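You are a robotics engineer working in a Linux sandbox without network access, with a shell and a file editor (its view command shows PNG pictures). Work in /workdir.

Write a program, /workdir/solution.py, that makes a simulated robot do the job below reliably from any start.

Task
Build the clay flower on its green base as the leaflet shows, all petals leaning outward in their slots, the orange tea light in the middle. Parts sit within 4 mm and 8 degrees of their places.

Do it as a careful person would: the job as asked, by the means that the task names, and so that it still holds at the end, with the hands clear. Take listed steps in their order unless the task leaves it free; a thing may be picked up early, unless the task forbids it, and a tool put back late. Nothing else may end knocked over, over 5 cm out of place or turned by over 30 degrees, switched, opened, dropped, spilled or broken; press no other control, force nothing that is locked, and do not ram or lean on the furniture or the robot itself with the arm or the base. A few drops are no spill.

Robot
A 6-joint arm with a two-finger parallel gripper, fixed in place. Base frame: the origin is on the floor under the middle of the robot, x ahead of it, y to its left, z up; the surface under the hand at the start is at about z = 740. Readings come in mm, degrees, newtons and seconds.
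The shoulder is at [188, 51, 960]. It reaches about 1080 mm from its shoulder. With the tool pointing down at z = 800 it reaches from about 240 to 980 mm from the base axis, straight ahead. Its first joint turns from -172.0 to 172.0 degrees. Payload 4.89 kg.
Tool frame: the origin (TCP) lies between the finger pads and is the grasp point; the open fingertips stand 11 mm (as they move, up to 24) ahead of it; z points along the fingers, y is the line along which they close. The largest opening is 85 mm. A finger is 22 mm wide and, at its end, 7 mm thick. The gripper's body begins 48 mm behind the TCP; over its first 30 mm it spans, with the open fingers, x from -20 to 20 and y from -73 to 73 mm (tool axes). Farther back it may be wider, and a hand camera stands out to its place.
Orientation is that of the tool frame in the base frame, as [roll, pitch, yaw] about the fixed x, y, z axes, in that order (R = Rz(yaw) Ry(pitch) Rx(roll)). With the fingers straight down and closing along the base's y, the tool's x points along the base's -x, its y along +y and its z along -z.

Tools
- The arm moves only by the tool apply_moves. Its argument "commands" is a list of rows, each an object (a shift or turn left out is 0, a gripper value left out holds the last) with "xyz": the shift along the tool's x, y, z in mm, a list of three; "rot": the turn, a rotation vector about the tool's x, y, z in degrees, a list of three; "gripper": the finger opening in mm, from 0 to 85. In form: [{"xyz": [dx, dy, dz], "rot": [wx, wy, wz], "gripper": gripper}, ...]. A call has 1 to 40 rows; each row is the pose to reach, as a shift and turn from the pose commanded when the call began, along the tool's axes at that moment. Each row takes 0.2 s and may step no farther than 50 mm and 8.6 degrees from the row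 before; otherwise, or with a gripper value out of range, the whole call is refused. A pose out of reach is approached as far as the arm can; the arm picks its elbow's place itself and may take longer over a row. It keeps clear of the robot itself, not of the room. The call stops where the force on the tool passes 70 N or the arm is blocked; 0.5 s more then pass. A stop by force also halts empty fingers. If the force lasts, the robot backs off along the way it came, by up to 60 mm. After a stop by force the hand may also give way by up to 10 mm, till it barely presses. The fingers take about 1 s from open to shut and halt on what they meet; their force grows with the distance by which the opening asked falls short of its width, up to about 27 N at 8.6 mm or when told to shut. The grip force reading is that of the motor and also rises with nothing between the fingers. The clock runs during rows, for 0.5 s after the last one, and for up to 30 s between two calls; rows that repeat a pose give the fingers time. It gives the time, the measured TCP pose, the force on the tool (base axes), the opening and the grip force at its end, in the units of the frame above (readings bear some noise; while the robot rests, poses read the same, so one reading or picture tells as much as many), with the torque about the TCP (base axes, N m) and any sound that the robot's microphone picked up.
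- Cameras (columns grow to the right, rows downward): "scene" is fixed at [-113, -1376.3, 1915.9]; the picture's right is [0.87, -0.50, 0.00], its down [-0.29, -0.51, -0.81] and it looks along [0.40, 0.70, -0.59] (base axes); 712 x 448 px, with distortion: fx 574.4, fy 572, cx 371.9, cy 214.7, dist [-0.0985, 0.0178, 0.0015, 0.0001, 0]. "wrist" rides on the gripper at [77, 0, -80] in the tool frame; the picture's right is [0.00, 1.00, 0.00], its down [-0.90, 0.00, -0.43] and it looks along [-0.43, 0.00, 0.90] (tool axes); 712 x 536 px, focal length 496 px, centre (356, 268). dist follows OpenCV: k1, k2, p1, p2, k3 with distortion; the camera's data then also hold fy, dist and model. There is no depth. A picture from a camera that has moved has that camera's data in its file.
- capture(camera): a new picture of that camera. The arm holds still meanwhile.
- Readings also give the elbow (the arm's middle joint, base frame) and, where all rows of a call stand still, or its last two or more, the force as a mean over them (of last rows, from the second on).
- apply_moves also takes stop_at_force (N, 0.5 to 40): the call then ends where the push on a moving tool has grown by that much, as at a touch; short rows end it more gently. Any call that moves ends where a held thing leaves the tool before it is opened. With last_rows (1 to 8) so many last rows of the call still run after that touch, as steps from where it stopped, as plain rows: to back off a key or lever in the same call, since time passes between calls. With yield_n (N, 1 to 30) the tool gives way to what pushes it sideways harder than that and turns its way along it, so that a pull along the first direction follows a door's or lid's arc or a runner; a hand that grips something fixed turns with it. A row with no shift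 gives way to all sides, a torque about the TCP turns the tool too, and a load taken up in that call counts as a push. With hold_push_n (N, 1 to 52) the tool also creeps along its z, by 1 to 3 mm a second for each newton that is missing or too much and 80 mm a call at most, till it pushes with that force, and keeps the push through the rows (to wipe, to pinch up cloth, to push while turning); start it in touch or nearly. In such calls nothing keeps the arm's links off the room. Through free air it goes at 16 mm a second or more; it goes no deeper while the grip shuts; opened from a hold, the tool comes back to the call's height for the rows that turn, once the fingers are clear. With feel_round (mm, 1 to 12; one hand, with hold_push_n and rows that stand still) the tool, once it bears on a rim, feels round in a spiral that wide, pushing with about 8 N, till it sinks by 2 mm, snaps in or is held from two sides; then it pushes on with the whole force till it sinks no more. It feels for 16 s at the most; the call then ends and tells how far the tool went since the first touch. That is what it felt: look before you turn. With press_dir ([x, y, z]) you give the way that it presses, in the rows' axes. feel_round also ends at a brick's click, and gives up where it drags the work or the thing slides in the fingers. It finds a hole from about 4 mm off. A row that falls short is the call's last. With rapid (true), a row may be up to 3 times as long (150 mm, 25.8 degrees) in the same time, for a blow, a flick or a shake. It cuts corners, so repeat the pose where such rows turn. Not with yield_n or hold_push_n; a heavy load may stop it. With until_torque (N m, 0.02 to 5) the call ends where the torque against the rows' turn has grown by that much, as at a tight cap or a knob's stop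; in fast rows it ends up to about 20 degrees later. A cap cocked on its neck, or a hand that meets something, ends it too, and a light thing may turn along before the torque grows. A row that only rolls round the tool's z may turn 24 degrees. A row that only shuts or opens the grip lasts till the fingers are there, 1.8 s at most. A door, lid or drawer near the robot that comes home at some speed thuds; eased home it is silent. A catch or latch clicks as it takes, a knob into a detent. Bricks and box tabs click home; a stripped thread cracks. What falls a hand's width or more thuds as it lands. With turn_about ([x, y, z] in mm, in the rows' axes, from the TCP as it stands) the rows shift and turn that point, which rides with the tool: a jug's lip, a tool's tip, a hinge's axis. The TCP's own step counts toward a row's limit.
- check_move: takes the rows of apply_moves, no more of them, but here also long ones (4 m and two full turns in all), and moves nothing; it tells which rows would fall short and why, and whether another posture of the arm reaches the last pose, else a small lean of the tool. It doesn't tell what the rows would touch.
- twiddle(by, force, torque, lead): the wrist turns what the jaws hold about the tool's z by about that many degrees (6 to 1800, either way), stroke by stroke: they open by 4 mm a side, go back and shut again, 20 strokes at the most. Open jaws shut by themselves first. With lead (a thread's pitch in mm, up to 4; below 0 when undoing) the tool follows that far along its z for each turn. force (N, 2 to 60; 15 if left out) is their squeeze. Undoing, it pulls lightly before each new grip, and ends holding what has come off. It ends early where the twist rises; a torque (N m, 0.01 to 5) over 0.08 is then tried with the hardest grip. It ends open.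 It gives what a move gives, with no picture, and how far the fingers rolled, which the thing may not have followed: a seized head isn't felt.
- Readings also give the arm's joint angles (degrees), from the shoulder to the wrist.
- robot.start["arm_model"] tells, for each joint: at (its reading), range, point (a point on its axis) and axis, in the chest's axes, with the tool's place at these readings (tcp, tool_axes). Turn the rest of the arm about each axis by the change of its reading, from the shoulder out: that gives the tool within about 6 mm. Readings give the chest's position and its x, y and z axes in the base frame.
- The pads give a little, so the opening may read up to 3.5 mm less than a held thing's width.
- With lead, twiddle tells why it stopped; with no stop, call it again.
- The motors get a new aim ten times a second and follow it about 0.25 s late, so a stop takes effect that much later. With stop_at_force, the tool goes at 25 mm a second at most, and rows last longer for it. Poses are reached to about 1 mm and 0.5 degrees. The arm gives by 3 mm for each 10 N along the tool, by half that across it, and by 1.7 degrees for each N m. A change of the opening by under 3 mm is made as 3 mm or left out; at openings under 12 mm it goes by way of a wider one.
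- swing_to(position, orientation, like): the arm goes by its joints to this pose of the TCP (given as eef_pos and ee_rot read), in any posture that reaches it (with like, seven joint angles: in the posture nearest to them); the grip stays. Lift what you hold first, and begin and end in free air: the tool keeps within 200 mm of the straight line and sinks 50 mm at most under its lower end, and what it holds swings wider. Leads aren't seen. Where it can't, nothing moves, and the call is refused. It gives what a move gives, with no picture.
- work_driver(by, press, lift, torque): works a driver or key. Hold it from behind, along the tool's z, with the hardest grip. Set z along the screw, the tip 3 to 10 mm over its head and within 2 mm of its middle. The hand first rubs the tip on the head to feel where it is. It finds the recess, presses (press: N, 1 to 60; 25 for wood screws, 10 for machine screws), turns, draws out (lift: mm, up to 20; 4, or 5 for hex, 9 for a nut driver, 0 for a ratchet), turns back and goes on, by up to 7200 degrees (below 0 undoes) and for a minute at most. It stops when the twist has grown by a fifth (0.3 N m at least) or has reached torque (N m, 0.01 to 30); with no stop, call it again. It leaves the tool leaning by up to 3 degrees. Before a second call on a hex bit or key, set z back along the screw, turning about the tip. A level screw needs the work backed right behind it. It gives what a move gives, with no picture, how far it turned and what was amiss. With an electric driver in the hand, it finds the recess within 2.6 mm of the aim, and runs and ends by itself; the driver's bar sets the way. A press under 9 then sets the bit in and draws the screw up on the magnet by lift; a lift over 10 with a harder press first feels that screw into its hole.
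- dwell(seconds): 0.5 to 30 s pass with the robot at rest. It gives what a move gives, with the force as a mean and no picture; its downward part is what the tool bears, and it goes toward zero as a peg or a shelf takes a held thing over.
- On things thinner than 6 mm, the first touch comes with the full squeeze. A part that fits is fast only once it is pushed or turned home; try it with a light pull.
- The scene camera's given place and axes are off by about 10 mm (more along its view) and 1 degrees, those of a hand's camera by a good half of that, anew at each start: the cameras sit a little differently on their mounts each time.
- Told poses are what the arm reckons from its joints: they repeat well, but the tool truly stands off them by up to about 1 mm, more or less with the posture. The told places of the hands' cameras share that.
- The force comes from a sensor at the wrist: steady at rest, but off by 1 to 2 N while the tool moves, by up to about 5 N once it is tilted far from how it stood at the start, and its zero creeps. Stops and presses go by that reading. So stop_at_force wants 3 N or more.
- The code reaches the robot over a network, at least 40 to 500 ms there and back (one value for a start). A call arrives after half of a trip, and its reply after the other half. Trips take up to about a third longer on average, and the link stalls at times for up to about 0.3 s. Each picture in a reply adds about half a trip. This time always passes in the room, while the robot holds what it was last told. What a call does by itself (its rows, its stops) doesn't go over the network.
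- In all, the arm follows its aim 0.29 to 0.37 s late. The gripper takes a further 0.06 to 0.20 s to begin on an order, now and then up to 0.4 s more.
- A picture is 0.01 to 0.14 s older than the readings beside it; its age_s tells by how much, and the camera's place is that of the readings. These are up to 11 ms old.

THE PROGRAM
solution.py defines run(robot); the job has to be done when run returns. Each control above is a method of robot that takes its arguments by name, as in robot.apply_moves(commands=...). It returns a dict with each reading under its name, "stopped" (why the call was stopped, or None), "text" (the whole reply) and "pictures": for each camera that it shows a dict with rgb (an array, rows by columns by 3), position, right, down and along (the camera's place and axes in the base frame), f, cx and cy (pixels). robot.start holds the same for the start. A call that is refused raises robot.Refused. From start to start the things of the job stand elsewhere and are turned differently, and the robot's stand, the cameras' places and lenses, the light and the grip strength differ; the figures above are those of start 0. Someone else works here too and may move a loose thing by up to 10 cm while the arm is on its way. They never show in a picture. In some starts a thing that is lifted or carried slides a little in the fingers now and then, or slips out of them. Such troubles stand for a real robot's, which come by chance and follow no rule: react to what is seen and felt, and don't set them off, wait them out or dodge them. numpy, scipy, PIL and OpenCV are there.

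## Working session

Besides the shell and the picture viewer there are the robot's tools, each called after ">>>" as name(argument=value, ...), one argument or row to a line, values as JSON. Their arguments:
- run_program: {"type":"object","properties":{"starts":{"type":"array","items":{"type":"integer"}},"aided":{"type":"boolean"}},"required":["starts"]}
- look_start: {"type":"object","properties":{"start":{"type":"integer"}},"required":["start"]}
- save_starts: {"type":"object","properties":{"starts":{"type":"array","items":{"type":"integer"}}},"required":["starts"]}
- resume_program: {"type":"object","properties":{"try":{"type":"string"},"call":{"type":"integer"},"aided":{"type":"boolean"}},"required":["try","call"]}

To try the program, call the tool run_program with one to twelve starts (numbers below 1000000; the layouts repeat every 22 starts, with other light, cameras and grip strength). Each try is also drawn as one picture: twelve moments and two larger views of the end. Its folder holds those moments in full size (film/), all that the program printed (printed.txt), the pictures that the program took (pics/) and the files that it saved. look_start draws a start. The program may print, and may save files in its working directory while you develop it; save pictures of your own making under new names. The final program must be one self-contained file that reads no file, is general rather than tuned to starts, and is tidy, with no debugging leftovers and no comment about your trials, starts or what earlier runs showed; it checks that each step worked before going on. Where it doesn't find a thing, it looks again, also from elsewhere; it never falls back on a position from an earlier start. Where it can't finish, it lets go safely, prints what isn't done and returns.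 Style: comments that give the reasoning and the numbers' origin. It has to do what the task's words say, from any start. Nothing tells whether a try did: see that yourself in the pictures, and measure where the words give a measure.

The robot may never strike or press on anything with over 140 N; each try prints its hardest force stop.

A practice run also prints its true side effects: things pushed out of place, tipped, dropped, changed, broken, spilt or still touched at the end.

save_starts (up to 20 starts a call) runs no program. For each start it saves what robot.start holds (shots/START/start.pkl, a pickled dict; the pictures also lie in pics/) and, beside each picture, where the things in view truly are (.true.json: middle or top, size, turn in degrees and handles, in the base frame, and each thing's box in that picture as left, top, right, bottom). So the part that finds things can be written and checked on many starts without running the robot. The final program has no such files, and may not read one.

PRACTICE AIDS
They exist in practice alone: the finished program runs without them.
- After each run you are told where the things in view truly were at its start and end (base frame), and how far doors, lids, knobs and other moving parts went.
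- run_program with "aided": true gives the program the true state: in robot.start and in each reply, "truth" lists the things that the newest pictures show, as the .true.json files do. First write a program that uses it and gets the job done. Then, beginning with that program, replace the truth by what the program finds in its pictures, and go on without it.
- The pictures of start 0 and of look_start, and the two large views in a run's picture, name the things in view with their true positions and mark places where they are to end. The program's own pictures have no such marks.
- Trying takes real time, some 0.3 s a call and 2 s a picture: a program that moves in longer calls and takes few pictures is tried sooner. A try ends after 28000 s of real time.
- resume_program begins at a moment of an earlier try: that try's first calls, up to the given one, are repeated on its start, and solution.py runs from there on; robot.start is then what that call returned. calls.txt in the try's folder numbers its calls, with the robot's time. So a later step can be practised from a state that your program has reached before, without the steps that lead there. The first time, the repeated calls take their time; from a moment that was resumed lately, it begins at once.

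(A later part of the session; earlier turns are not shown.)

```bash
cd /workdir; cat src/d_sight.py
```

```text
# ---------------------------------------------------------------- pictures

def colours(rgb):
    """log(R/G), log(B/G) and log(G); the added 6 counts calm the grain in shadows."""
    logs = np.log(cv2.GaussianBlur(rgb.astype(np.float32), (0, 0), 0.8) + 6)
    return logs[..., 0] - logs[..., 1], logs[..., 2] - logs[..., 1], logs[..., 1]


def sample(image, pixels, beyond=0.0):
    """The values of an image at (column, row) places, also between its pixels."""
    return map_coordinates(image, np.moveaxis(pixels, -1, 0)[::-1], order=1, cval=beyond,
                           output=np.float32)


def grown(mask, radius):
    size = 2 * int(radius) + 1
    kernel = cv2.getStructuringElement(cv2.MORPH_ELLIPSE, (size, size))
    return cv2.dilate(mask.astype(np.uint8), kernel) > 0


def solid(mask):
    """A mask without its holes, such as the drawings on a sheet of paper."""
    mask = cv2.morphologyEx(mask.view(np.uint8), cv2.MORPH_CLOSE, np.ones((5, 5)))
    contours, _ = cv2.findContours(mask, cv2.RETR_EXTERNAL, cv2.CHAIN_APPROX_SIMPLE)
    return cv2.drawContours(mask, contours, -1, 1, cv2.FILLED) > 0


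def fill(mask, polygon):
    """Draws the convex hull of some points into a mask, to a sixteenth of a pixel."""
    polygon = np.round(np.clip(polygon, -2e4, 2e4) * 16).astype(np.int32)
    cv2.fillConvexPoly(mask, cv2.convexHull(polygon), 1, shift=4)


def camera_pose(picture):
    return pose(np.transpose([picture[k] for k in ("right", "down", "along")]), picture["position"])


class Pinhole:
    """A camera at a pose whose axes are the picture's right, its down and the line of sight."""

    def __init__(self, frame, focal, centre, size):
        self.frame, self.focal, self.centre, self.size = frame, focal, np.array(centre), size

    def project(self, points):
        local = (points - self.frame[:3, 3]) @ self.frame[:3, :3]
        return local[..., :2] / np.maximum(local[..., 2:], 1.0) * self.focal + self.centre

    def meet(self, pixel, height):
        """Where the ray through a pixel meets a level."""
        ray = self.frame[:3, :3] @ np.r_[(np.array(pixel) - self.centre) / self.focal, 1]
        return self.frame[:3, 3] + ray * (height - self.frame[2, 3]) / min(ray[2], -1e-3)

    def scale(self, point):
        """Pixels per mm at a point."""
        return self.focal / max((point - self.frame[:3, 3]) @ self.frame[:3, 2], 1.0)

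    def cover(self, pieces, frame):
        """The pixels that convex pieces cover, as far as they are wholly ahead of the camera."""
        mask = np.zeros(self.size, np.uint8)
        for piece in pieces:
            points = place(frame, piece)
            if ((points - self.frame[:3, 3]) @ self.frame[:3, 2]).min() > 0:
                fill(mask, self.project(points))
        return mask > 0

    def outline(self, shape, frame, spacing=3.0):
        """Points of a thing that lie on its outline, and the outline's normals there."""
        pieces = [place(frame, piece) for piece in shape.pieces]
        flats = [self.project(piece) for piece in pieces]
        low = np.clip(np.vstack(flats).min(0) - 2, 0, self.size[::-1])
        high = np.clip(np.vstack(flats).max(0) + 2, 0, self.size[::-1])
        # Drawn three times as fine, to tell the true outline from seams between the pieces.
        mask = np.zeros(((high - low)[::-1] * 3 + 1).astype(int), np.uint8)
        starts, ends = [], []
        for piece, flat in zip(pieces, flats):
            hull = cv2.convexHull(flat.astype(np.float32), returnPoints=False)[:, 0]
            fill(mask, (flat[hull] - low) * 3)
            starts.append(piece[hull])
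            ends.append(piece[np.r_[hull[1:], hull[0]]])
        starts, ends = np.vstack(starts), np.vstack(ends)
        sides = self.project(ends) - self.project(starts)
        lengths = np.minimum(np.linalg.norm(sides, axis=1), 2000) + 1e-6
        reached = np.cumsum(lengths)
        marks = np.arange(0, reached[-1], spacing)
        side = np.searchsorted(reached, marks)
        share = (reached[side] - marks) / lengths[side]
        points = ends[side] + (starts - ends)[side] * share[:, None]
        normals = unit(sides[side] @ [[0, -1], [1, 0]] + 1e-9)
        outer = sample(mask, (self.project(points) + 0.6 * normals - low) * 3, beyond=1) < 0.5
        return points[outer], normals[outer]


class Eye:
    """What is learnt about the wrist camera: its mount's error and the table's colour."""

    def __init__(self):
        self.error = np.eye(4)
        self.tints = []


class View(Pinhole):
    """A picture from the wrist camera."""

    def __init__(self, picture, tool, opening, eye):
        self.rgb, self.tool, self.opening, self.eye = picture["rgb"], tool, opening, eye
        self.told = camera_pose(picture)
        super().__init__(self.told @ eye.error, picture["f"], (picture["cx"], picture["cy"]),
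                         self.rgb.shape[:2])
        self.channels = cv2.split(cv2.GaussianBlur(self.rgb.astype(np.float32), (0, 0), 0.6))
        self.masks = {}
        self.aim()

    def aim(self):
        """Applies the mount's error, as far as it is known, and blanks out the fingers."""
        self.frame = self.told @ self.eye.error
        self.clear = ~grown(self.cover(finger_pieces(self.opening), self.tool), 5)

    def tint(self):
        """The commonest colour, which is the table's in a view from high up."""
        return [np.median(plane[self.clear]) for plane in colours(self.rgb)[:2]]

    def mask(self, kind):
        """The pixels that have the colour of a kind of thing, or of the "table".

        Colours are taken relative to the table's, so that shade, exposure and the camera's
        colour cast drop out. The bounds lie between the spreads measured for the kinds.
        """
        if not self.masks:
            red, blue, bright = colours(self.rgb)
            tint = np.median(self.eye.tints, axis=0).astype(np.float32)
            red, blue = red - tint[0], blue - tint[1]
            # In bright light the red channel tops out, so the true red lies between red and most.
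            most = red + np.float32(0.2) * (self.channels[0] > 247)
            nearest = np.clip(0, red, most)
            strength = np.hypot(nearest, blue)
            # White clay is only 0.09 bluer and 0.37 brighter than the table, whose own sheen
            # varies nearly as much, so it is compared with the table close by.
            plain = (strength < 0.075) & (bright > np.median(bright) - 0.9) & self.clear
            bluer, brighter = (plane - self.surround(plane, plain) for plane in (blue, bright))
            pale = (abs(nearest) < 0.13) & (blue > -0.05) & (blue < 0.45)
            deep_green = most < 0.2 * blue - 0.22
            self.masks.update({
                BASE: deep_green,
                RING: ~deep_green & (most < -0.08) & (blue < -0.06),
                SEAT: (most > 0.06) & (red < 0.2 - 0.12 * blue) & (blue < -0.4),
                LIGHT: (most > 0.35) & (blue < -0.36),
                SMALL: pale & (bluer + 0.2 * brighter > 0.07),
                LARGE: (most > 0.23) & (blue > 0.1),
                BOARD: (most > 0.11) & (red < 0.42) & (blue < -0.1) & (blue > -0.7),
                LEAFLET: solid(pale & (cv2.blur(blue, (5, 5)) > 0.055) & (brighter > -0.7)),
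                CUP: pale & (bluer > 0.07),
                "table": (strength < 0.12) & (abs(brighter + 0.05) < 0.25)})
        return self.masks[kind]

    @staticmethod
    def surround(plane, chosen):
        """A smooth mean of the chosen pixels round each pixel."""
        weight = chosen[::8, ::8] + np.float32(1e-6)
        mean = (cv2.GaussianBlur(plane[::8, ::8] * weight, (0, 0), 7)
                / cv2.GaussianBlur(weight, (0, 0), 7))
        return cv2.resize(mean, plane.shape[::-1])

    def without(self, things):
        """The same view, blind to what these things cover."""
        view = copy.copy(self)
        view.clear = self.clear.copy()
        for thing in things:
            view.clear &= ~grown(self.cover(thing.shape.pieces, thing.frame), 5)
        return view

    def sees(self, points):
        return sample(self.clear.view(np.uint8), self.project(points)) > 0.5

    def edges(self, pixels, normals, reach, kind=None):
        """How far out along the normals the nearest clear edges lie, and how clear they are.

        With a kind, an edge is where its colour ends; without, any change of colour is one.
        """
        steps = np.arange(-reach - 2, reach + 2.1, 0.5)
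        beside = np.array([-1.2, 0, 1.2])[:, None, None, None] * (normals[:, None, ::-1] * (1, -1))
        spots = pixels[:, None] + normals[:, None] * steps[:, None] + beside
        if kind:
            profile = sample(self.mask(kind).view(np.uint8), spots).mean(0)
            change = profile[:, :-8] + profile[:, 2:-6] - profile[:, 6:-2] - profile[:, 8:]
            change /= 2
        else:
            profile = np.array([sample(plane, spots).mean(0) for plane in self.channels])
            change = np.linalg.norm(profile[..., 3:-5] - profile[..., 5:-3], axis=0)
            change /= 0.12 * profile.mean(axis=(0, 2))[:, None] + 4  # 1 is a plain edge
        steps = steps[4:-4]
        peak = (change[:, 1:-1] >= change[:, :-2]) & (change[:, 1:-1] >= change[:, 2:])
        worth = peak * np.sqrt(np.maximum(change[:, 1:-1], 0)) * (1.5 - abs(steps[1:-1]) / reach)
        rows, best = np.arange(len(pixels)), worth.argmax(1) + 1
        before, top, after = (change[rows, best + k] for k in (-1, 0, 1))
        bend = np.minimum(before - 2 * top + after, -1e-6)
        return (steps[best] + np.clip((before - after) / bend / 4, -0.25, 0.25),
                np.clip(top, 0, 1) * peak[rows, best - 1])


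# ---------------------------------------------------------------- fitting shapes to pictures

# How far a fit may stray from its first guess: shifts along and turns about x, y and z.
ON_TABLE = np.array([30, 30, 0.02, 0.02, 0.02, 20])
ANYHOW = np.array([30, 30, 4, 15, 15, 20])
SHIFTED = np.array([2, 2, 0.02, 0.02, 0.02, 0.02])
SEATED = np.array([1, 1, 1, 2, 1, 1])  # the play of a part in its place
IN_HAND = np.array([3, 0.3, 3, 1, 5, 5])  # between the pads, a part can slide, swing and roll
LEVEL = np.cos(np.radians(15))  # a thing tipped by less may well lie plainly on the table
# The reach of each round's search for edges in pixels, and whether it goes by the colour mask.
WIDELY = [(45, True), (25, True), (12, True)]
ROUGH = [(12, True), (8, True), (5, True), (3, True)]
FINE = [(2.5, False), (2, False), (2, False)]
EDGES = [(9, False), (6, False), (4, False)] + FINE


def visible_edges(shape, frame, view, with_marks):
    """Points on the edges of a thing that a view shows, and their normals in the picture."""
    points, normals = view.outline(shape, frame)
    if with_marks and shape.marks:
        marks, ways = place(frame, shape.marks[0]), shape.marks[1] @ frame[:3, :3].T
        along = view.project(marks + np.cross(ways, frame[:3, 2])) - view.project(marks)
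        points = np.vstack([points, marks])
        normals = np.vstack([normals, unit(along @ [[0, -1], [1, 0]] + 1e-9)])
    seen = view.sees(points)
    return points[seen], normals[seen]


def refine(shape, frame, views, slack, rounds, pivot=None, calibrate=False):
    """Moves a thing till its edges lie on those in the views (Gauss-Newton, robust weights).

    slack is given in the frame pivot, or else in upright axes through the thing's middle. With
    calibrate, the error of the camera's mount is fitted too.
    """
    pivot = shift(*place(frame, shape.middle)) if pivot is None else pivot
    first, moved, axes = invert(pivot) @ frame, np.zeros(12), pivot[:3, :3]
    eye = views[0].eye
    mount = eye.error
    # The mount is said to be off by some 5 mm (more along the view) and half a degree.
    slack = np.r_[slack, (5, 5, 15, 0.7, 0.7, 0.7) if calibrate else np.full(6, 1e-6)]
    for reach, by_colour in rounds:
        slopes, gaps, weights = [np.zeros((0, 12))], [[]], [[]]
        for view in views:
            points, normals = visible_edges(shape, frame, view, not by_colour)
            if len(points) == 0:
                continue
            gap, clarity = view.edges(view.project(points), normals, reach,
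                                      shape if by_colour else None)
            local = place(invert(view.frame), points)
            pull = np.c_[normals, -(normals * local[:, :2]).sum(1) / local[:, 2]]
            pull *= view.focal / local[:, 2:]
            push = pull @ view.frame[:3, :3].T
            lever = np.cross(points - place(pivot, moved[:3]), push)
            slopes.append(np.c_[push @ axes, np.radians(lever @ axes),
                                -pull, -np.radians(np.cross(local, pull))])
            gaps.append(gap)
            weights.append(clarity)
        slopes, gaps, weights = np.vstack(slopes), np.concatenate(gaps), np.concatenate(weights)
        step = np.zeros(12)
        for width in reach, reach / 2, reach / 3, reach / 3:
            # Neighbouring edge points err alike, so each counts for a fifth.
            weight = weights / (1 + ((gaps - slopes @ step) / width) ** 2) ** 2 / 5
            step = np.linalg.solve((slopes.T * weight) @ slopes + np.diag(slack ** -2.0),
                                   (slopes.T * weight) @ gaps - moved / slack ** 2)
        moved += step
        frame = pivot @ from_step(moved[:6]) @ first
        if calibrate:
            eye.error = mount @ from_step(moved[6:])
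            for view in views:
                view.aim()
    return frame


def flatness(shape, frame):
    """The cosine of the angle by which a thing is tipped from the way it lies on a bare table."""
    return frame[2, :3] @ shape.rest[2, :3]


def match(shape, frame, views, by_colour=True):
    """How well a pose agrees with the views, from 0 to 1.

    It is the share of the outline that lies on edges. By colour, the thing's colour must also
    fill the outline and not run on beyond it.
    """
    hits, filled = [], []
    for view in views:
        points, normals = visible_edges(shape, frame, view, not by_colour)
        if len(points) > 10:
            # The told place of the camera errs by about 1 mm, differently in each posture.
            pixels, play = view.project(points), min(1.5 * view.scale(points[0]), 4)
            gap, clarity = view.edges(pixels, normals, round(play) + 1)
            pull = normals.T * clarity
            pixels += np.linalg.solve(pull @ normals + np.eye(2), pull @ gap)
            gap, clarity = view.edges(pixels, normals, 3)
            hit = np.minimum(2 * clarity, 1) / (1 + (gap / 1.5) ** 2)
            if by_colour:
                hit *= 1 - sample(view.mask(shape).view(np.uint8), pixels + 3 * normals)
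                filled.append(view.mask(shape)[view.cover(shape.pieces, frame) & view.clear])
            hits.append(hit)
    if not hits:
        return 0.0
    # Steep faces of white clay are lit by the table and take its colour, so they may lack their
    # own. Only close views from two sides can do without it; in others, glints would pass too.
    close = len(hits) > 1 and all(view.scale(frame[:3, 3]) > 1.6 for view in views)  # 310 mm
    weight = max(flatness(shape, frame) ** 2, 0.2) if shape is SMALL and close else 1
    fill_share = np.concatenate(filled).mean() if filled else 1
    return np.concatenate(hits).mean() * fill_share ** (weight / 2)


@functools.cache
def probes(shape):
    """For each attitude and turn: the pose, and points just within and just outside the thing."""
    above = Pinhole(shift(z=TABLE + 1e4) @ DOWN, 1e6 / shape.size, (100, 100), (200, 200))
    poses, within, outside = [], [], []
    for attitude in shape.attitudes:
        frame = shape.on_table(attitude)
        points, normals = above.outline(shape, frame, spacing=1)
        chosen = np.linspace(0, len(points) - 1, 36).astype(int)
        ways = np.c_[normals[chosen], np.zeros(36)] @ DOWN[:3, :3] * shape.size / 25
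        core = place(frame, shape.skin[np.linspace(0, len(shape.skin) - 1, 12).astype(int)])
        period = shape.period if attitude is shape.attitudes[0] else 360
        for angle in range(0, max(period, 1), 4 if shape.size > 200 else 12):
            poses.append(turn("z", angle) @ frame)
            within.append(place(turn("z", angle), np.vstack([points[chosen] - ways, core])))
            outside.append(place(turn("z", angle), points[chosen] + 1.3 * ways))
    return np.array(poses), np.array(within), np.array(outside)


def guesses(shape, views, spot, level):
    """Scored poses near a spot at which the thing's colour fills its outline and ends there.

    Each view votes on a grid of places, +1 where it shows the colour and -1 where it doesn't.
    """
    poses, within, outside = probes(shape)
    cell = shape.size / 32
    counts = 69, 69, int((max(within[..., 2].max(), outside[..., 2].max()) - TABLE) / cell) + 2
    corner = np.array([spot[0] - 34 * cell, spot[1] - 34 * cell, TABLE + level])
    grid = np.moveaxis(np.indices(counts), 0, -1) * cell + corner
    votes = sum(sample(np.int8(view.clear) * (2 * np.int8(view.mask(shape)) - 1),
                       view.project(grid)) for view in views).ravel() / len(views)
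    strides = np.array([counts[1] * counts[2], counts[2], 1])
    shifts = block(range(-12, 13, 2), range(-12, 13, 2), (0,))
    offsets = ((shifts + (34, 34, 0)) @ strides).astype(int)
    scores = 0
    for points, sign in (within, 0.5), (outside, -0.5):
        cells = np.round((points - TABLE * UP) / cell).astype(int) @ strides
        scores += sign * np.array([votes[row + offsets[:, None]].mean(1) for row in cells])
    return [(row.max(), shift(*spot[:2], level) @ shift(*shifts[row.argmax()] * cell) @ frame)
            for row, frame in zip(scores, poses)]


def turned_to_slots(shape, frame, views):
    """Turns a round thing till its slots lie on the sharpest changes of brightness."""
    slopes = [np.hypot(*np.gradient(view.channels[1])) * view.clear for view in views]
    return max((frame @ turn("z", angle) for angle in np.arange(-36, 36, 1.0)),
               key=lambda turned: sum(
                   np.sqrt(sample(slope, view.project(place(turned, shape.marks[0])))).sum()
                   for slope, view in zip(slopes, views)))


def fit_slotted(shape, frame, views):
    """Fits a round thing closely; gives the match and the pose.

    One edge of a slot's chamfer is easily taken for the other, so it is tried at several turns.
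    """
    frame = refine(shape, frame, views, ON_TABLE, EDGES)
    fits = [refine(shape, frame @ turn("z", angle), views, ON_TABLE, FINE)
            for angle in (0, -1.5, 1.5, -3, 3)]
    return max(((match(shape, fit, views, False), fit) for fit in fits), key=lambda fit: fit[0])


def settle(shape, frame, views):
    """Fits a loose thing from a guess; gives the match and the pose.

    Most things lie plainly on the table, so any other pose has to match clearly better.
    """
    fits = []
    if len(shape.attitudes) > 1:
        tipped = [refine(shape, frame, views, ANYHOW, ROUGH + FINE)]
        if shape.marks:
            tipped = [refine(shape, turned_to_slots(shape, tipped[0], views), views, ANYHOW, FINE)]
        if shape is SMALL and flatness(shape, tipped[0]) < LEVEL:  # its colour may mislead
            tipped += [refine(shape, start, views, ANYHOW, EDGES) for start in (frame, tipped[0])]
        for fit in tipped:
            afloat = abs(place(fit, shape.corners)[:, 2].min() - TABLE) > 4
            fits.append((match(shape, fit, views) - 0.04 - 0.05 * afloat, fit))
        frame = tipped[0]
    if flatness(shape, frame) > LEVEL:
        level = turn("z", bearing(frame[:3, 0])) @ shape.rest
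        frame = shape.on_table(level, place(frame, shape.middle))
        frame = refine(shape, frame, views, ON_TABLE, ROUGH)
        if shape.marks:
            frame = turned_to_slots(shape, frame, views)
        frame = refine(shape, frame, views, ON_TABLE, FINE)
        fits.append((match(shape, frame, views), frame))
    return max(fits, key=lambda fit: fit[0])


def locate(shape, views, spot):
    """Fits a thing of unknown pose near a spot; gives the match and the pose."""
    scored = guesses(shape, views, spot, 0)
    plain = [guess for guess in scored if np.allclose(guess[1][2, :3], shape.rest[2, :3])]
    tried = [max(plain, key=lambda guess: guess[0])[1]]
    if len(shape.attitudes) > 1:
        scored += guesses(shape, views, spot, 20)  # on top of a board or of the base
        scored.sort(key=lambda guess: -guess[0])
        for score, frame in scored[:150]:
            unlike = [apart(frame, other)[1] if shape.period
                      else angle_between(frame[:3, 2], other[:3, 2]) for other in tried]
            if len(tried) < 6 and score > 0.3 and min(unlike) > 25:
                tried.append(frame)
    return max((settle(shape, frame, views) for frame in tried), key=lambda fit: fit[0])


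def fit_in_hand(shape, held, view):
    """The match and the pose in the tool frame of a part that may have slid in the fingers."""
    # The pads touch the part along two lines; pivot lies between them, with z along them.
    along = unit(held[:3, :3] @ shape.grain * (1, 0, 1))
    pinch = shape.pinches[0]
    pivot = view.tool @ pose(np.c_[np.cross((0, 1, 0), along), (0, 1, 0), along],
                             place(held, (pinch.one + pinch.other) / 2))
    # It goes by edges alone: held up, a part is in its own shade, or before others of its colour.
    shape, fits = shape.whole, []
    slides = itertools.product((0, -5, 5), (0, -5, 5), (0, -10, 10, -20, 20), (0, -8, 8))
    for x, z, swing, roll in sorted(slides, key=lambda slide: np.linalg.norm(slide[:3])):
        slid = pivot @ shift(x, 0, z) @ turn("y", swing) @ turn("z", roll)
        frame = refine(shape, slid @ invert(pivot) @ view.tool @ held, [view], IN_HAND, EDGES,
                       pose(pivot[:3, :3], slid[:3, 3]))
        score = match(shape, frame, [view], False) - 0.002 * np.linalg.norm([x, z, swing, roll / 2])
        fits.append((score, invert(view.tool) @ frame))
        if len(fits) == 3 and max(fit[0] for fit in fits) > 0.8:
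            break  # it sits as it was gripped
    return max(fits, key=lambda fit: fit[0])
```

```bash
cd /workdir; cat src/e_world.py src/f_space.py
```

```text
# ---------------------------------------------------------------- what is known of the table

# A right fit matches with 0.65 to 0.9. Below that, a patch may still be a part that lies in
# shade, and is kept for a closer look.
SURE, POSSIBLE = 0.66, 0.3
IN_PLACE = 0.6  # in the flower, a part matches with 0.75 or more, and an empty place with 0.5

# The kit lies within 760 mm of its base, and may be moved by 100. Beyond is other people's work.
WORKPLACE = 860

# The leaflet's paper and drawings have the parts' colours, so they are left out of the pictures:
# the sheet and the foot that lies behind it, 4 mm larger than life, in tiles that the camera may
# pass between.
PAPER = [block((x, x + 53.5), (-3, 4), (z, z + 51)) for x in np.arange(-214, 214, 53.5)
         for z in range(-3, 303, 51)]
PAPER += [place(invert(LEAFLET.rest), block((x, x + 53.5), (0, 194), (0, 2)))
          for x in np.arange(-214, 214, 53.5)]


class Thing:
    """A shape at a pose, with how well the pictures bear that out."""

    def __init__(self, shape, frame, score=1.0):
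        self.shape, self.frame, self.score = shape, frame, score
        self.seat = None  # once built in: its pose on the base

    @property
    def middle(self):
        return place(self.frame, self.shape.middle)

    def shown_by(self, views, share=0.6):
        """The views that show this share of a thing, or a quarter as much of a base or board."""
        points = place(self.frame, self.shape.skin[::40])
        share /= 4 if self.shape in (BASE, BOARD) else 1
        return [view for view in views if view.sees(points).mean() > share]


def seated(shape, seat):
    """A part's pose once it is let go: a petal leans out by the 5 degrees that its slot allows."""
    return seat @ shift(z=6) @ turn("x", -5) @ shift(z=-6) if shape in (SMALL, LARGE) else seat


class World:
    """The things on the table, and how much of the flower stands."""

    def __init__(self):
        self.things = []
        self.clutter = []  # for each unknown thing, points on its top
        self.ground = np.zeros((0, 2))  # corners of the area in which things have been seen
        # Half planes a x + b y + c < 0: where the table is known to be, and where the wrist may go.
        self.tabletop = self.fence = np.zeros((0, 3))
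        self.play = np.eye(4)  # how the ring is off its place, in the base's frame

    @property
    def base(self):
        return self.every(BASE)[0]

    @property
    def flower(self):
        """The parts that are built onto the base."""
        return [thing for thing in self.things if thing.seat is not None]

    def every(self, shape):
        return [thing for thing in self.things if thing.shape is shape]

    def loose(self, shape):
        return [thing for thing in self.every(shape) if thing.seat is None]

    def sure(self, shape):
        return [thing for thing in self.loose(shape) if thing.score > SURE]

    def built(self, shape):
        return [thing for thing in self.every(shape) if thing.seat is not None]

    def lacking(self):
        """The kinds of which the flower still lacks a part, in the leaflet's order."""
        return [shape for shape in PARTS if len(self.built(shape)) < shape.count]

    def near(self, shape, spot, reach):
        return [thing for thing in self.every(shape) if np.linalg.norm(thing.middle - spot) < reach]

    def replace(self, olds, new):
        self.things = [thing for thing in self.things if thing not in olds] + [new]

    def build_in(self, shape, seat):
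        part = Thing(shape, seated(shape, seat))
        part.seat = invert(self.base.frame) @ part.frame
        self.things.append(part)

    def explained(self, view, things):
        """The pixels that these things cover, as far as they are sure."""
        mask = np.zeros(view.size, bool)
        for thing in things:
            if thing.score > SURE:
                mask |= view.cover(thing.shape.pieces, thing.frame)
        return mask

    def update(self, views):
        """Fits the loose things in view anew, forgets parts that are gone, adds new ones."""
        for view, leaflet in itertools.product(views, self.every(LEAFLET)):
            view.clear &= ~grown(view.cover(PAPER, leaflet.frame), 3)
        for shape in (BOARD,) + PARTS:
            for thing in self.loose(shape):
                if not thing.shown_by(views, 0.9):
                    continue
                score, frame = settle(shape, thing.frame, thing.shown_by(views))
                if score > SURE:
                    thing.score, thing.frame = score, frame
                elif shape is BOARD:
                    self.add_board(thing.middle, thing.shown_by(views))
                else:
                    self.things.remove(thing)
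            self.discover(shape, views)
            for thing in self.sure(shape):  # while half hidden, it may have passed for clutter
                self.clutter = [tops for tops in self.clutter
                                if np.linalg.norm((tops.mean(0) - thing.middle)[:2]) > 35]

    def discover(self, shape, views):
        """Fits a shape to each patch of its colour that no known thing accounts for."""
        tried = []
        for spot in self.patches(shape, views, self.every(shape)):
            known = [place(thing.frame, shape.skin) for thing in self.every(shape)
                     if thing.score > SURE]
            if any(np.linalg.norm(points - spot, axis=-1).min() < 12 for points in known + tried):
                continue
            tried.append(spot)
            showing = Thing(shape, shape.on_table(shape.rest, spot)).shown_by(views)
            if showing and np.linalg.norm(spot - self.base.middle) < WORKPLACE:
                if shape is BOARD:
                    self.add_board(spot, showing)
                else:
                    self.add_part(shape, spot, showing)

    def add_part(self, shape, spot, views):
        """Enters the part that fits near a spot, unless a better fit is known there."""
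        score, frame = locate(shape, views, spot)
        new = Thing(shape, frame, score)
        if not new.shown_by(views, 0.9):  # a piece of an outline fits too many things
            new.score = min(score, 0.5)
        same = self.near(shape, new.middle, shape.size / 4)
        if new.score > max([POSSIBLE] + [old.score for old in same]):
            self.replace(same, new)

    def add_board(self, spot, views):
        """A board seen in part fits in many places, so it has to beat any that it overlaps."""
        score, frame = locate(BOARD, views, spot)
        new = Thing(BOARD, frame)
        same = self.near(BOARD, new.middle, 200)
        if (score > max([0.5] + [match(BOARD, old.frame, views) + 0.1 for old in same])
                and new.shown_by(views, 0.9)):
            self.replace(same, new)

    def patches(self, shape, views, hidden):
        """The middles of patches of a shape's colour beside some things, the fattest first."""
        width = np.ptp(shape.corners[:, 0 if shape.period == 360 else 1])
        circle = disc((shape.size * 0.7, 0))
        spots = []
        for view in views:
            mask = view.mask(shape) & view.clear & ~self.explained(view, hidden)
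            mask = cv2.morphologyEx(mask.view(np.uint8), cv2.MORPH_CLOSE, np.ones((3, 3)))
            depth = cv2.distanceTransform(np.pad(mask, 1), cv2.DIST_L2, 5)[1:-1, 1:-1]
            ground = view.mask("table") | view.mask(BOARD) | view.mask(BASE) | view.mask(RING)
            for _ in range(8):
                _, peak, _, pixel = cv2.minMaxLoc(depth)
                cv2.circle(depth, pixel, int(peak * 1.8) + 1, 0, -1)
                spot = view.meet(pixel, TABLE + 12)
                fatness = 2 * peak / view.scale(spot) / width
                around = sample(ground.view(np.uint8), view.project(spot + circle), beyond=0.3)
                # A petal on its side shows a sixth of its width; the arm reaches 1100 mm.
                if (0.16 < fatness < 1.5 and around.mean() > 0.35
                        and np.linalg.norm((spot - SHOULDER)[:2]) < 1130):
                    spots.append((fatness, spot))
        return [spot for _, spot in sorted(spots, key=lambda pair: -pair[0])]

    def find_leaflet(self, views, base):
        """Of the sheets in view, the flower's own leaflet is the one near the base."""
        sheets = []
        for view in views:
            paper = (view.mask(LEAFLET) & view.clear).view(np.uint8)
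            _, _, boxes, middles = cv2.connectedComponentsWithStats(paper)
            for box, middle in zip(boxes[1:], middles[1:]):
                spot = view.meet(middle, TABLE + 100)
                if box[cv2.CC_STAT_AREA] > 5000 and np.linalg.norm(spot - base) < 650:
                    score, frame = locate(LEAFLET, views, spot)
                    # A single edge, such as the table's, would fit a sheet that is hardly in view.
                    if score > POSSIBLE and Thing(LEAFLET, frame).shown_by(views, 0.6):
                        sheets.append((score - np.linalg.norm(frame[:3, 3] - base) / 1000, frame))
        if sheets:
            frame = max(sheets, key=lambda sheet: sheet[0])[1]
            self.replace(self.every(LEAFLET), Thing(LEAFLET, frame))

    def find_clutter(self, views, others):
        """Bounds other things, such as pots, by how high their outlines let them rise."""
        patches, filled = [], []
        for view in views + others:
            odd = ~view.mask("table") & ~grown(self.explained(view, self.things), 12) & view.clear
            odd = grown(~grown(~odd, 3), 8)  # without specks and lines, and joined up
            mask = np.zeros(view.size, np.uint8)
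            for contour in cv2.findContours(odd.view(np.uint8), cv2.RETR_EXTERNAL,
                                            cv2.CHAIN_APPROX_SIMPLE)[0]:
                pixels = contour[:, 0]
                # What runs out of the picture is floor or wall; what is small is shadow.
                whole = pixels.min() > 0 and np.all(pixels.max(0) + 1 < view.size[::-1])
                if whole and cv2.contourArea(contour) > 1500:
                    fill(mask, pixels)
                    patches += [[view.meet(pixel, TABLE) for pixel in pixels]] * (view in views)
            filled.append(mask | ~view.mask("table") | ~view.clear)
        for corners in patches:
            low, high = np.min(corners, axis=0), np.max(corners, axis=0)
            xs, ys = (np.arange(low[k], min(high[k], low[k] + 300), 4) for k in (0, 1))
            columns = block(xs, ys, TABLE + np.arange(5, 150, 10)).reshape(-1, 15, 3)
            inside = np.all([sample(mask, view.project(columns), beyond=1) > 0.5
                             for mask, view in zip(filled, views + others)], axis=0)
            heights = 10 * np.cumprod(inside, axis=1).sum(1)
            if heights.max() > 20:  # anything lower is a stain or a shadow
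                self.clutter.append((columns[:, 0] + np.outer(heights, UP))[heights > 0])

    def mark_out(self):
        """Fences the room, whose walls don't show well, by the things that stand in it.

        Walls stand 220 mm or more from the things of the job and from the leaflet's foot, and
        the wrist is 60 mm in radius. So it may go 140 mm beyond them.
        """
        points = np.vstack([place(thing.frame, thing.shape.corners) for thing in self.things
                            if thing.score > SURE])
        hull = ConvexHull(np.vstack([self.ground, points[points[:, 2] < TABLE + 40, :2]]))
        self.ground, self.tabletop = hull.points[hull.vertices], hull.equations
        points = np.vstack([self.ground, disc((300, 0))[::5, :2]])  # with the robot's own place
        widened = points[:, None] + disc((140, 0))[::5, :2]
        self.fence = ConvexHull(widened.reshape(-1, 2)).equations
        for leaflet in self.every(LEAFLET):  # it stands along the back wall
            back = heading(bearing(leaflet.frame[:3, 0]) + 90)[:2]
            self.fence = np.vstack([self.fence, np.r_[back, -back @ leaflet.frame[:2, 3] - 140]])

    def seats(self, shape):
        """The poses in which the next part of a kind may sit in the flower.

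        The ring rests on the base's top, the seat on the ring's hub and the tea light in the
        seat's dish. Small petals go through the ring, and large ones 14 mm deep into the base.
        """
        base = self.base.frame
        if shape is RING:  # keyed to the peg, with its slots between the base's
            return [base @ shift(z=21) @ turn("z", angle) for angle in range(36, 360, 72)]
        if shape in (SEAT, LIGHT):
            height = 42 if shape is SEAT else 57.5
            return [base @ shift(z=height) @ turn("z", angle) for angle in range(0, 360, 30)]
        slots = ([self.built(RING)[0].frame @ slot for slot in slot_frames(34, 0)] if shape is SMALL
                 else [base @ slot for slot in slot_frames(59, 7)])
        return [slot for slot in slots
                if all(apart(slot, petal.frame)[0] > 15 for petal in self.built(shape))]

    def joined(self, parts):
        """The base and some parts on it, as one shape in the base's frame."""
        pieces = [place(part.seat, piece) for part in parts for piece in part.shape.pieces]
        slots = [invert(self.base.frame) @ seat @ shift(z=14) for seat in self.seats(LARGE)]
        return Shape("flower", BASE.pieces + pieces, period=72, marks=slot_edges(slots))

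    def outer(self, frame, views):
        """The base with its large petals, and views blind to the ring and all that it bears.

        The ring has 4 degrees of play on its peg, so it would mislead a fit of the base.
        """
        inner = [Thing(part.shape, frame @ part.seat) for part in self.flower
                 if part.shape is not LARGE]
        return self.joined(self.built(LARGE)), [view.without(inner) for view in views]

    def flower_guesses(self, views):
        """Where the flower was, and then where green patches say that it may be now."""
        old, whole = self.base.frame, self.joined(self.flower)
        yield old
        for spot in self.patches(BASE, views, [])[:4]:
            found = locate(BASE, views, spot)[1]
            # Of the turns that look alike, the least is the likeliest.
            yield max((found @ turn("z", angle) for angle in range(0, 360, 4)), key=lambda turned:
                      match(whole, turned, views, False) - apart(turned, old)[1] / 4000)

    def fit_flower(self, views):
        """Fits the flower and the ring in it anew; tells whether the views show them."""
        for guess in self.flower_guesses(views):
            outer, masked = self.outer(guess, views)
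            score, frame = fit_slotted(outer, guess, masked)
            NOTE("base", to_step(invert(self.base.frame) @ frame)[[0, 1, 5]], "%.2f" % score)
            if score > 0.55:  # 0.3 by chance, 0.7 and more if right
                break
        else:
            return False
        if self.built(RING) and self.seats(SMALL):
            ring, *others = (Thing(part.shape, frame @ part.seat) for part in self.flower)
            score, fitted = fit_slotted(RING, ring.frame, [view.without(others) for view in views])
            NOTE("ring", to_step(invert(ring.frame) @ fitted)[[0, 1, 5]], "%.2f" % score)
            if score > 0.7:  # half hidden by petals, it matches less well and tells little
                self.play = invert(frame) @ fitted @ invert(ring.frame) @ frame
        # Two views err by up to 1 mm, so the surer first measure stands while they agree with it.
        # At the outer slots a degree makes a millimetre.
        if sum(apart(frame, self.base.frame)) > 1.2:
            self.base.frame = frame
            for part in self.flower:
                part.frame = frame @ part.seat
        return True

    def evidence(self, shape, frame, views):
        """How well the views bear out a part within 4 mm and 8 degrees of a pose in the flower."""
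        middle = place(frame, shape.middle)
        others = [other for other in self.flower if apart(other.frame, frame)[0] > 5]
        views = [view.without([other for other in others
                               if view.scale(other.middle) > view.scale(middle)])
                 for view in views]
        fitted = refine(shape, frame, views, SEATED, EDGES[1:], frame @ shift(*shape.middle))
        if np.linalg.norm(place(fitted, shape.middle) - middle) > 4 or apart(fitted, frame)[1] > 8:
            return 0.0
        return match(shape, fitted, views, shape is not SMALL)


# ---------------------------------------------------------------- free space

HOVER = 50  # mm over a part or its seat, from where the last picture is taken
BOWL = disc((1, 0), (0.92, -0.4), (0.71, -0.71), (0.4, -0.92), (0.1, -1))[::3]  # half a unit ball


class Stuck(Exception):
    """The job can't go on."""


@functools.cache
def hand_skin(opening):
    """Points on the fingers and, 6 mm larger than life, on the rest of the hand."""
    bulk = [disc((44, -72), (51, -100), (51, -190)),  # body and flange
            block((-26, 26), (-79, 79), (-106, -58)),  # linkage
            block((-60, -30), (-24, 24), (-125, -75)),  # plug
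            block((30, 102), (-21, 21), (-128, -70))]  # camera
    return np.vstack([skin(finger_pieces(opening), 3), skin(bulk, 6)])


def arm_skin(q, spare):
    """Points under the wrist's housings (61 mm in radius) and the forearm (67 mm)."""
    elbow, first, middle, _ = arm_frames(q)
    wrist = np.vstack([place(first, block((0, 70, 140), (WRIST_ASIDE,), (0,))), middle[:3, 3]])
    forearm = np.vstack([place(first, block((0,), (0, 70), (0,))),
                         np.linspace(first[:3, 3], elbow[:3, 3], 6)[1:4]])
    return np.vstack([(centres[:, None] + (radius + spare) * BOWL).reshape(-1, 3)
                      for centres, radius in ((wrist, 61), (forearm, 67))])


class Space:
    """A map of heights over the table, in cells of 1 mm.

    The hand only comes to things from straight above, so a pose whose points all lie over the
    map can be reached and left without touching anything.
    """
    REACH = 1400  # the map runs this far each way from the robot

    def __init__(self, world, margin, without=None):
        self.fence = world.fence
        self.spare = 2.5 * margin  # more for the arm, since its touch isn't felt at the tool
        self.heights = np.full((2 * self.REACH, 2 * self.REACH), TABLE, np.float32)
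        cv2.circle(self.heights, (self.REACH, self.REACH), 250, TABLE + 70, -1)  # the robot's stand
        # The leaflet's place is known to 2 mm only, and that of clutter is rougher still.
        for thing in world.things:
            if thing is not without:
                self.cover(place(thing.frame, thing.shape.skin),
                           margin + (4 if thing.shape is LEAFLET else 0))
        for points in world.clutter:
            self.cover(points, margin + 5)

    @classmethod
    def airy(cls, world):
        """The map for fast moves, with room for the flower to have been moved by 100 mm."""
        space = cls(world, 10)
        for base in world.every(BASE):  # ways pass 40 mm over the map, so 20 mm over its top
            top = max(place(thing.frame, thing.shape.corners)[:, 2].max()
                      for thing in [base] + world.flower)
            rim = np.zeros_like(space.heights)
            cv2.circle(rim, space.cells(base.middle[None])[0, ::-1].tolist(), 200, top - 20, -1)
            np.maximum(space.heights, rim, out=space.heights)
        return space

    def cells(self, points, border=0):
        """The rows and columns of the map under some points."""
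        return np.clip((points[:, :2] + self.REACH + 0.5).astype(int), border,
                       2 * self.REACH - 1 - border)

    def cover(self, points, margin):
        """Raises the map to some points, and to margin mm round them."""
        cells = self.cells(points, margin)
        low, high = cells.min(0) - margin, cells.max(0) + margin + 1
        patch = np.zeros(high - low, np.float32)
        np.maximum.at(patch, tuple((cells - low).T), points[:, 2])
        kernel = cv2.getStructuringElement(cv2.MORPH_ELLIPSE, (2 * margin + 1,) * 2)
        window = self.heights[low[0]:high[0], low[1]:high[1]]
        np.maximum(window, cv2.dilate(patch, kernel), out=window)

    def clearance(self, points):
        """How high the lowest of some points is over the map."""
        return (points[:, 2] - self.heights[tuple(self.cells(points).T)]).min()

    def joints(self, tool):
        """The joint angles for a pose that is within reach and within the fence, or None."""
        wrist = place(tool, (0, 0, -HAND))
        return joints_for(tool) if np.all(self.fence @ np.r_[wrist[:2], 1] < 0) else None

    def reaches(self, tool):
        """Whether the arm can hover over a pose and come straight down to it."""
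        return all(self.joints(shift(z=height) @ tool) is not None for height in (0, HOVER))

    def room(self, tool, opening, load=None):
        """How far the arm, the hand and its load (points in the tool frame) could sink."""
        q = self.joints(tool)
        if q is None:
            return -np.inf
        points = hand_skin(round(opening))
        points = points if load is None else np.vstack([points, load])
        return min(self.clearance(place(tool, points)), self.clearance(arm_skin(q, self.spare)))

    def lifted(self, tool, level):
        """A pose raised to a level at least, and drawn in or out as far as the arm needs."""
        raised = shift(z=max(0, level - tool[2, 3])) @ tool
        way = heading(outward(tool[:3, 3]))
        for pull in sorted(range(-250, 150, 5), key=abs):
            if self.joints(shift(*way * pull) @ raised) is not None:
                return shift(*way * pull) @ raised
        return raised

    def route(self, start, joints, goal, bulk):
        """The lowest way up, across and down that passes 40 mm over everything.

        Across, the joints turn evenly, so the hand never winds through the end of their ranges.
        """
        if joints_for(goal, slack=2) is None:
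            raise Stuck("a place is out of the arm's reach")
        turned = joints_for(goal, slack=2) - joints
        sweep = [arm_frames(joints + turned * share)[3]
                 for share in np.linspace(0, 1, int(abs(turned).max() / 1.5) + 2)[1:-1]]
        for level in TABLE + np.arange(40, 520, 20):
            across = [self.lifted(tool, level) for tool in [start] + sweep + [goal]]
            if all(self.room(tool, *bulk) > 40 for tool in across[::-1]):
                up, down = ([self.lifted(end, z) for z in np.arange(end[2, 3], level, 15)[1:]]
                            for end in (start, goal))
                return up + across[:1], across[1:], down[::-1] + [goal]
        raise Stuck("there is no free way for the hand")

    def viewpoints(self, target, distance, side, bulk):
        """Two poses with free sight of a target, from some 40 degrees apart if it can be."""
        def pair_cost(pair):
            (one, one_sight, _), (other, other_sight, _) = pair
            return one + other + (max(0, 40 - angle_between(one_sight, other_sight)) / 10) ** 2

        options = []
        for swing, slant in itertools.product(range(-150, 151, 30), range(-30, 61, 15)):
            tool = view_pose(target, distance, outward(target) + swing, slant)
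            sight = place(tool, CAMERA[:3, 3]) - target
            if self.room(tool, *bulk) > 25:
                ray = target + np.linspace(0.2, 1, 40)[:, None] * sight
                hidden = self.clearance(ray) < 0
                options.append(((wrap(swing - side) / 100) ** 2 + (slant / 45) ** 2 + 9 * hidden,
                                sight, tool))
        best = min(itertools.combinations(options, 2), key=pair_cost, default=options)
        return [tool for _, _, tool in best]
```

```bash
cd /workdir; cat src/g_plan.py src/h_hand.py
```

```text
# ---------------------------------------------------------------- planning grips

# tool is the pose in which the fingers shut, and held the part's pose in the tool frame then.
Grip = collections.namedtuple("Grip", "cost pinch tool held width opening")
LEAST_BITE = 2.5  # mm by which the fingertips must pass the pinched points
GAP = 1.5  # mm kept under the fingertips; the arm is true to about 1 mm
RELEASE = 5  # mm by which the fingers open in the flower, where the next petal stands close
EASY, HARD = 2.2, 4.5  # costs of plans: on a bare table it is 1.5; over HARD the grip is scant
BLIND = 0.9  # the added cost of putting a petal in without seeing its tab


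def lean(tool):
    """The angle of the fingers from straight down."""
    return angle_between(tool[:3, 2], -UP)


def lean_step(position):
    """How finely leans are tried; far out, few of them both reach and keep the wrist up."""
    return 1 if np.linalg.norm((position - SHOULDER)[:2]) > 1000 else 5


def strain(tool):
    """A cost for a pose: the hand is best upright, with the camera on top and facing away."""
    facing = angle_between(-tool[:2, 0], heading(outward(tool[:3, 3]))[:2])
    return (lean(tool) / 65) ** 2 + (facing / 300) ** 2 + 0.4 * max(0, -tool[2, 0])


def blind(shape, held):
    """Whether a petal is held with its blade bent toward the camera, which hides its tab."""
    return shape in (SMALL, LARGE) and held[0, 1] > 0


def breadth(points):
    """Twice the distance from the hand's middle of the farthest point that faces a pad."""
    return 2 * abs(points[(abs(points[:, 0]) < 12) & (points[:, 2] < 0), 1]).max(initial=0)


def grips(shape, frame, space, pinches):
    """All the ways to take a part as it lies that keep the hand clear of everything else."""
    points = place(frame, shape.skin[::2])
    for pinch, side, tilt in itertools.product(pinches, (1, -1),
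                                               range(-60, 61, lean_step(frame[:3, 3]))):
        ends = place(frame, [pinch.one, pinch.other])
        width, across = np.linalg.norm(ends[1] - ends[0]), side * unit(ends[1] - ends[0])
        if abs(across[2]) > 0.8:  # one finger would have to go under the part
            continue
        down = unit(across * across[2] - UP)
        tool = pose(np.c_[np.cross(across, down), across, down], ends.mean(0)) @ turn("y", tilt)
        # The pads' lowest corners go under the pinched points, as deep as there is room.
        upward = unit(tool[2, :3] * (1, 0, 1))
        corner = np.array([-11 * np.clip(2.5 * upward[0], -1, 1), 0, fingertip(width)])
        tool = tool @ shift(*-(corner + pinch.bite * upward))
        shut_room = space.room(tool, width)
        if shut_room < 1 - pinch.bite:
            continue
        for spare in 20, 10:  # mm of opening beyond the part's width
            opening = min(width + spare, WIDE)
            lack = max(0, GAP - min(shut_room, space.room(tool, opening))) / (upward @ tool[2, :3])
            bite, toll = pinch.bite - lack, pinch.toll + (lack / 5) ** 2
            if bite < LEAST_BITE:  # at need, the fingertips brush the table as they shut
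                bite, lack, toll = bite + GAP, lack - GAP - 0.5, toll + 1.5
            if bite < 1:
                continue
            raised = tool @ shift(*upward * lack)
            # The open fingers must pass the part on their way down, and shut on the right spot.
            local = place(invert(raised @ shift(z=fingertip(width))), points)
            passed = np.vstack([local - tool[2, :3] * height for height in range(0, 60, 6)])
            if (breadth(local) < width + 5 and breadth(passed) < opening - 5
                    and space.reaches(raised)):
                cost = toll + strain(raised) + 4 / bite ** 2 + 4 / spare
                yield Grip(cost, pinch, raised, invert(raised) @ frame, width, opening)
                break


def ways_down(shape, grip):
    """Attitudes in which a part could be let go on the table, as (cost, attitude, height).

    Where the hand can't lean far enough to lay it down at rest, it is left to tip the last bit.
    """
    tool = shape.rest @ invert(grip.held)
    axis = unit(np.cross(tool[:3, 2], -UP) + 1e-9)
    for short in np.arange(0, min(lean(tool), 85) + 1, 5):
        attitude = from_step(np.r_[0, 0, 0, axis * short]) @ shape.rest
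        released = shape.on_table(attitude) @ invert(grip.held)
        lowest = min(place(released, hand_skin(round(opening)))[:, 2].min()
                     for opening in (grip.width, grip.opening))
        height = max(0, TABLE + GAP - lowest)
        if height < 8 and lean(released) < 63:  # any higher and it would be dropped
            yield (short / 35) ** 2 + height / 5, attitude, height


class Planner:
    """Plans how to handle one part among all the other things."""

    def __init__(self, world, part, tried=()):
        self.world, self.part, self.shape = world, part, part.shape
        self.tried = tried  # grips that haven't brought the part into the flower so far
        self.tight, self.roomy = (Space(world, margin, without=part) for margin in (2, 5))

    def grips(self, frame, pinches):
        """The grips that can be had, dearer close by another thing, or if tried before."""
        for grip in grips(self.shape, frame, self.tight, pinches):
            cramped = self.roomy.room(grip.tool, grip.opening) < 0
            again = sum(old.pinch is grip.pinch and apart(old.held, grip.held)[1] < 12
                        for old in self.tried)
            yield grip._replace(cost=grip.cost + 0.5 * cramped + 0.5 * again)

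    def building(self, frame):
        """The best way from a pose straight into the flower, as (cost, grip, seat)."""
        best, seats = (np.inf, None, None), self.world.seats(self.shape)
        pinches = [pinch for pinch in self.shape.pinches if pinch.toll == 0]
        for grip in sorted(self.grips(frame, pinches), key=lambda grip: grip.cost):
            for seat in seats:
                tool = seat @ invert(grip.held)
                cost = grip.cost + strain(tool) + BLIND * blind(self.shape, grip.held)
                if cost < best[0] and self.tight.reaches(tool) and min(
                        self.tight.room(tool, grip.width + more) for more in (0, RELEASE)) > 0.5:
                    # A petal may roll by 5 degrees as it is gripped, which takes 6 mm of room.
                    cost += np.clip(4 - self.roomy.room(tool, grip.width + RELEASE), 0, 10) / 8
                    best = min(best, (cost, grip, seat), key=lambda plan: plan[0])
        return best

    def free_spots(self):
        """Places of bare table well within reach, those near the part and the base first."""
        spots = block(range(-900, 900, 25), range(-900, 900, 25), (TABLE,))
        radius = np.linalg.norm((spots - SHOULDER)[:, :2], axis=1)
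        known = np.c_[spots[:, :2], np.ones(len(spots))] @ self.world.tabletop.T < -20
        spots = spots[known.all(1) & (radius > 380) & (radius < 800)]
        around = disc(*((reach, 0) for reach in range(0, 57, 8)))  # a part and the open fingers
        spots = [spot for spot in spots if self.roomy.clearance(spot + around) >= 0]
        ends = self.part.middle, self.world.base.middle
        return sorted(spots, key=lambda spot: np.linalg.norm(spot - ends, axis=1).sum())

    def release(self, grip, attitude, height, spots):
        """A tool pose that lets the part go where it is easy to take for building, or None."""
        best = EASY + BLIND, None
        for count, spot in enumerate(spots[:48:4]):
            turns = [turn("z", angle) for angle in range(0, 360, 30)]
            tools = [self.shape.on_table(yaw @ attitude, spot, height) @ invert(grip.held)
                     for yaw in turns]
            for tool, yaw in sorted(zip(tools, turns), key=lambda pair: strain(pair[0])):
                room = min(self.roomy.room(tool @ shift(z=-back), grip.opening) for back in (0, 30))
                if room > 0 and self.roomy.reaches(tool):
                    cost = self.building(self.shape.on_table(yaw @ self.shape.rest, spot))[0]
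                    if cost < EASY:
                        return tool
                    best = min(best, (cost, tool), key=lambda plan: plan[0])
            if count > 0 and best[1] is not None:
                break
        return best[1]

    def moving(self):
        """A grip and a pose to let go in that leave the part lying better, or None.

        A pinch that has been used on this part before, and so didn't help, costs more.
        """
        used = collections.Counter(id(grip.pinch) for grip in self.tried)
        options = [(grip.cost + used[id(grip.pinch)] / 2 + more, grip, attitude, height)
                   for grip in self.grips(self.part.frame, self.shape.pinches)
                   for more, attitude, height in ways_down(self.shape, grip)]
        spots = self.free_spots()
        for _, grip, attitude, height in sorted(options, key=lambda option: option[0])[:10]:
            tool = self.release(grip, attitude, height, spots)
            if tool is not None:
                return grip, tool
        return None

    def pushers(self, way, space):
        """Low poses of the shut fingertips behind the part or on its rear slope, with costs."""
        points, ahead = place(self.part.frame, self.shape.skin), unit(way)
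        centre, tips = points.mean(0), hand_skin(0)[hand_skin(0)[:, 2] > 0]
        lane = points[abs((points - centre) @ np.cross(UP, ahead)) < 8]
        for back, swing, tilt in itertools.product(range(0, 60, 8), range(0, 360, 20),
                                                   range(0, 61, 2 * lean_step(centre))):
            spot = centre - back * ahead
            # A leaning hand has one edge of its fingertips lowest.
            tool = (tool_pose(spot, outward(spot) + swing, tilt)
                    @ shift(-11 * (tilt > 0), 0, -fingertip(0)))
            rise = GAP - space.clearance(place(tool, tips))
            catch = lane[(lane - spot) @ ahead > 0, 2].max(initial=0) - spot[2] - rise
            if catch > 2:  # the part stands this high ahead of the fingertips
                yield strain(tool) + 8 / catch + back / 200, shift(z=rise) @ tool

    def pushing(self, attempt, cost):
        """Two poses between which the part is pushed to where a grip costs less, or None.

        Each attempt takes the next best way.
        """
        points, space = place(self.part.frame, self.shape.skin), Space(self.world, 1)
        plans = []
        for way in disc((30, 0), (60, 0))[::3]:
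            if min(self.tight.clearance(points + way * share) for share in (0.4, 0.7, 1)) < -2:
                continue
            grips_there = self.grips(shift(*way) @ self.part.frame, self.shape.pinches)
            cost_there = min((grip.cost for grip in grips_there), default=np.inf)
            if cost_there >= cost - 1:
                continue
            stroke = way + 10 * unit(way)  # the fingertips go some 10 mm before they meet the part
            for toll, tool in sorted(self.pushers(way, space), key=lambda pair: pair[0]):
                if space.reaches(tool) and min(self.tight.room(shift(*stroke * share) @ tool, 0)
                                               for share in (0, 0.5, 1)) > 1:
                    plans.append((cost_there + toll, tool, shift(*stroke) @ tool))
                    break
        plans.sort(key=lambda plan: plan[0])
        return plans[attempt % len(plans)][1:] if plans else None


# ---------------------------------------------------------------- moving the hand

def rows_along(start, path):
    """Rows that follow a finely drawn path, each as long as a row may be."""
    rows = [start]
    for here, ahead in zip(path, path[1:] + [None]):
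        if ahead is None or len(line(rows[-1], ahead)) > 1:
            rows += line(rows[-1], here)
    return rows[1:]


class Bumped(Stuck):
    """The hand hasn't got to where it was sent."""


class Dropped(Stuck):
    """The part has slipped out of the fingers."""


class Hand:
    """The robot's controls in terms of poses."""

    def __init__(self, robot):
        self.robot, self.reply, self.eye = robot, robot.start, Eye()
        self.load = None  # the part in the fingers, with its pose in the tool frame
        self.asked = WIDE  # the opening that was last asked for

    @property
    def tool(self):
        rotation = Rotation.from_euler("xyz", self.reply["ee_rot"], degrees=True)
        return pose(rotation.as_matrix(), self.reply["eef_pos"])

    @property
    def opening(self):
        return self.reply["gripper_width"]

    @property
    def joints(self):
        return np.delete(self.reply["joint angles"], 2)

    @property
    def force(self):
        return np.array(self.reply["force"])

    @property
    def empty(self):
        """Whether the fingers have got to where they were told, with nothing in their way."""
        return self.opening < self.asked + 2

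    @property
    def carried(self):
        """The part in the fingers as it stands in the room, in a list of one or none."""
        return [Thing(self.load.shape, self.tool @ self.load.frame)] if self.load else []

    @property
    def bulk(self):
        """The opening and the points on the load with which the hand goes about."""
        if self.load:
            return self.opening, place(self.load.frame, self.load.shape.skin[::3])
        return WIDE, None

    def follow(self, poses, opening=None, **options):
        """Runs through poses and rests; tells whether nothing stopped the hand.

        The arm settles up to 2 mm off its aim. Rows are reckoned from where it has settled, so
        each call makes good what the last one missed.
        """
        poses, grip = [self.tool] + poses + poses[-1:], {}
        if opening is not None:
            self.asked = grip["gripper"] = float(np.clip(opening, 0, WIDE))
        for first in range(0, len(poses) - 1, 40):
            steps = [to_step(invert(poses[first]) @ row) for row in poses[first + 1:first + 41]]
            rows = [{"xyz": step[:3].tolist(), "rot": step[3:].tolist(), **grip} for step in steps]
            self.reply = self.robot.apply_moves(commands=rows, **options)
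            stopped = self.reply["stopped"] or ""
            if self.load and (self.empty or "left the tool" in stopped):
                self.load = None
                raise Dropped("a part has slipped out of the fingers")
            if stopped:
                return False
        return True

    def move(self, goal, step=10.0):
        return self.follow(line(self.tool, goal, step))

    def rise(self, height):
        return self.move(shift(z=height) @ self.tool)

    def feel(self, goal, force, step=3.0):
        """Goes slowly toward a pose; tells whether it touched something on the way.

        A stop takes effect 1.5 rows late, which adds 5 N for each mm of step.
        """
        return not self.follow(line(self.tool, goal, step), stop_at_force=force)

    def lower(self, goal):
        """Goes down to a pose; tells whether something is in the way.

        The force reading is unsteady in motion, so a touch well short of the pose is tried twice.
        """
        return self.feel(goal, 5) and (apart(self.tool, goal)[0] < 3 or self.feel(goal, 5))

    def grip(self, opening):
        """Sets the fingers; the added rows cover the time that they take to begin."""
        self.follow([self.tool] * 3, opening)

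    def let_go(self, opening):
        """Opens the fingers; gives the part as it stood in them."""
        part, self.load = self.carried[0], None
        self.grip(opening)
        return part

    def travel(self, space, goal, opening=WIDE):
        """Goes to a pose over all that is in the way; an empty hand takes its opening meanwhile."""
        up, across, down = space.route(self.tool, self.joints, goal, self.bulk)
        # Each leg is a call of its own, so that the arm cuts no corner.
        for leg, grip in (up, None), (across, None if self.load else opening), (down, None):
            if max(apart(self.tool, leg[-1])) > 0.5 or grip not in (None, self.asked):
                unhindered = self.follow(rows_along(self.tool, leg), grip)
                if not unhindered or apart(self.tool, leg[-1])[0] > 20:
                    raise Bumped("the arm is held up on its way")

    def look(self):
        picture = self.robot.capture(camera="wrist")["pictures"]["wrist"]
        return View(picture, self.tool, self.opening, self.eye)
```

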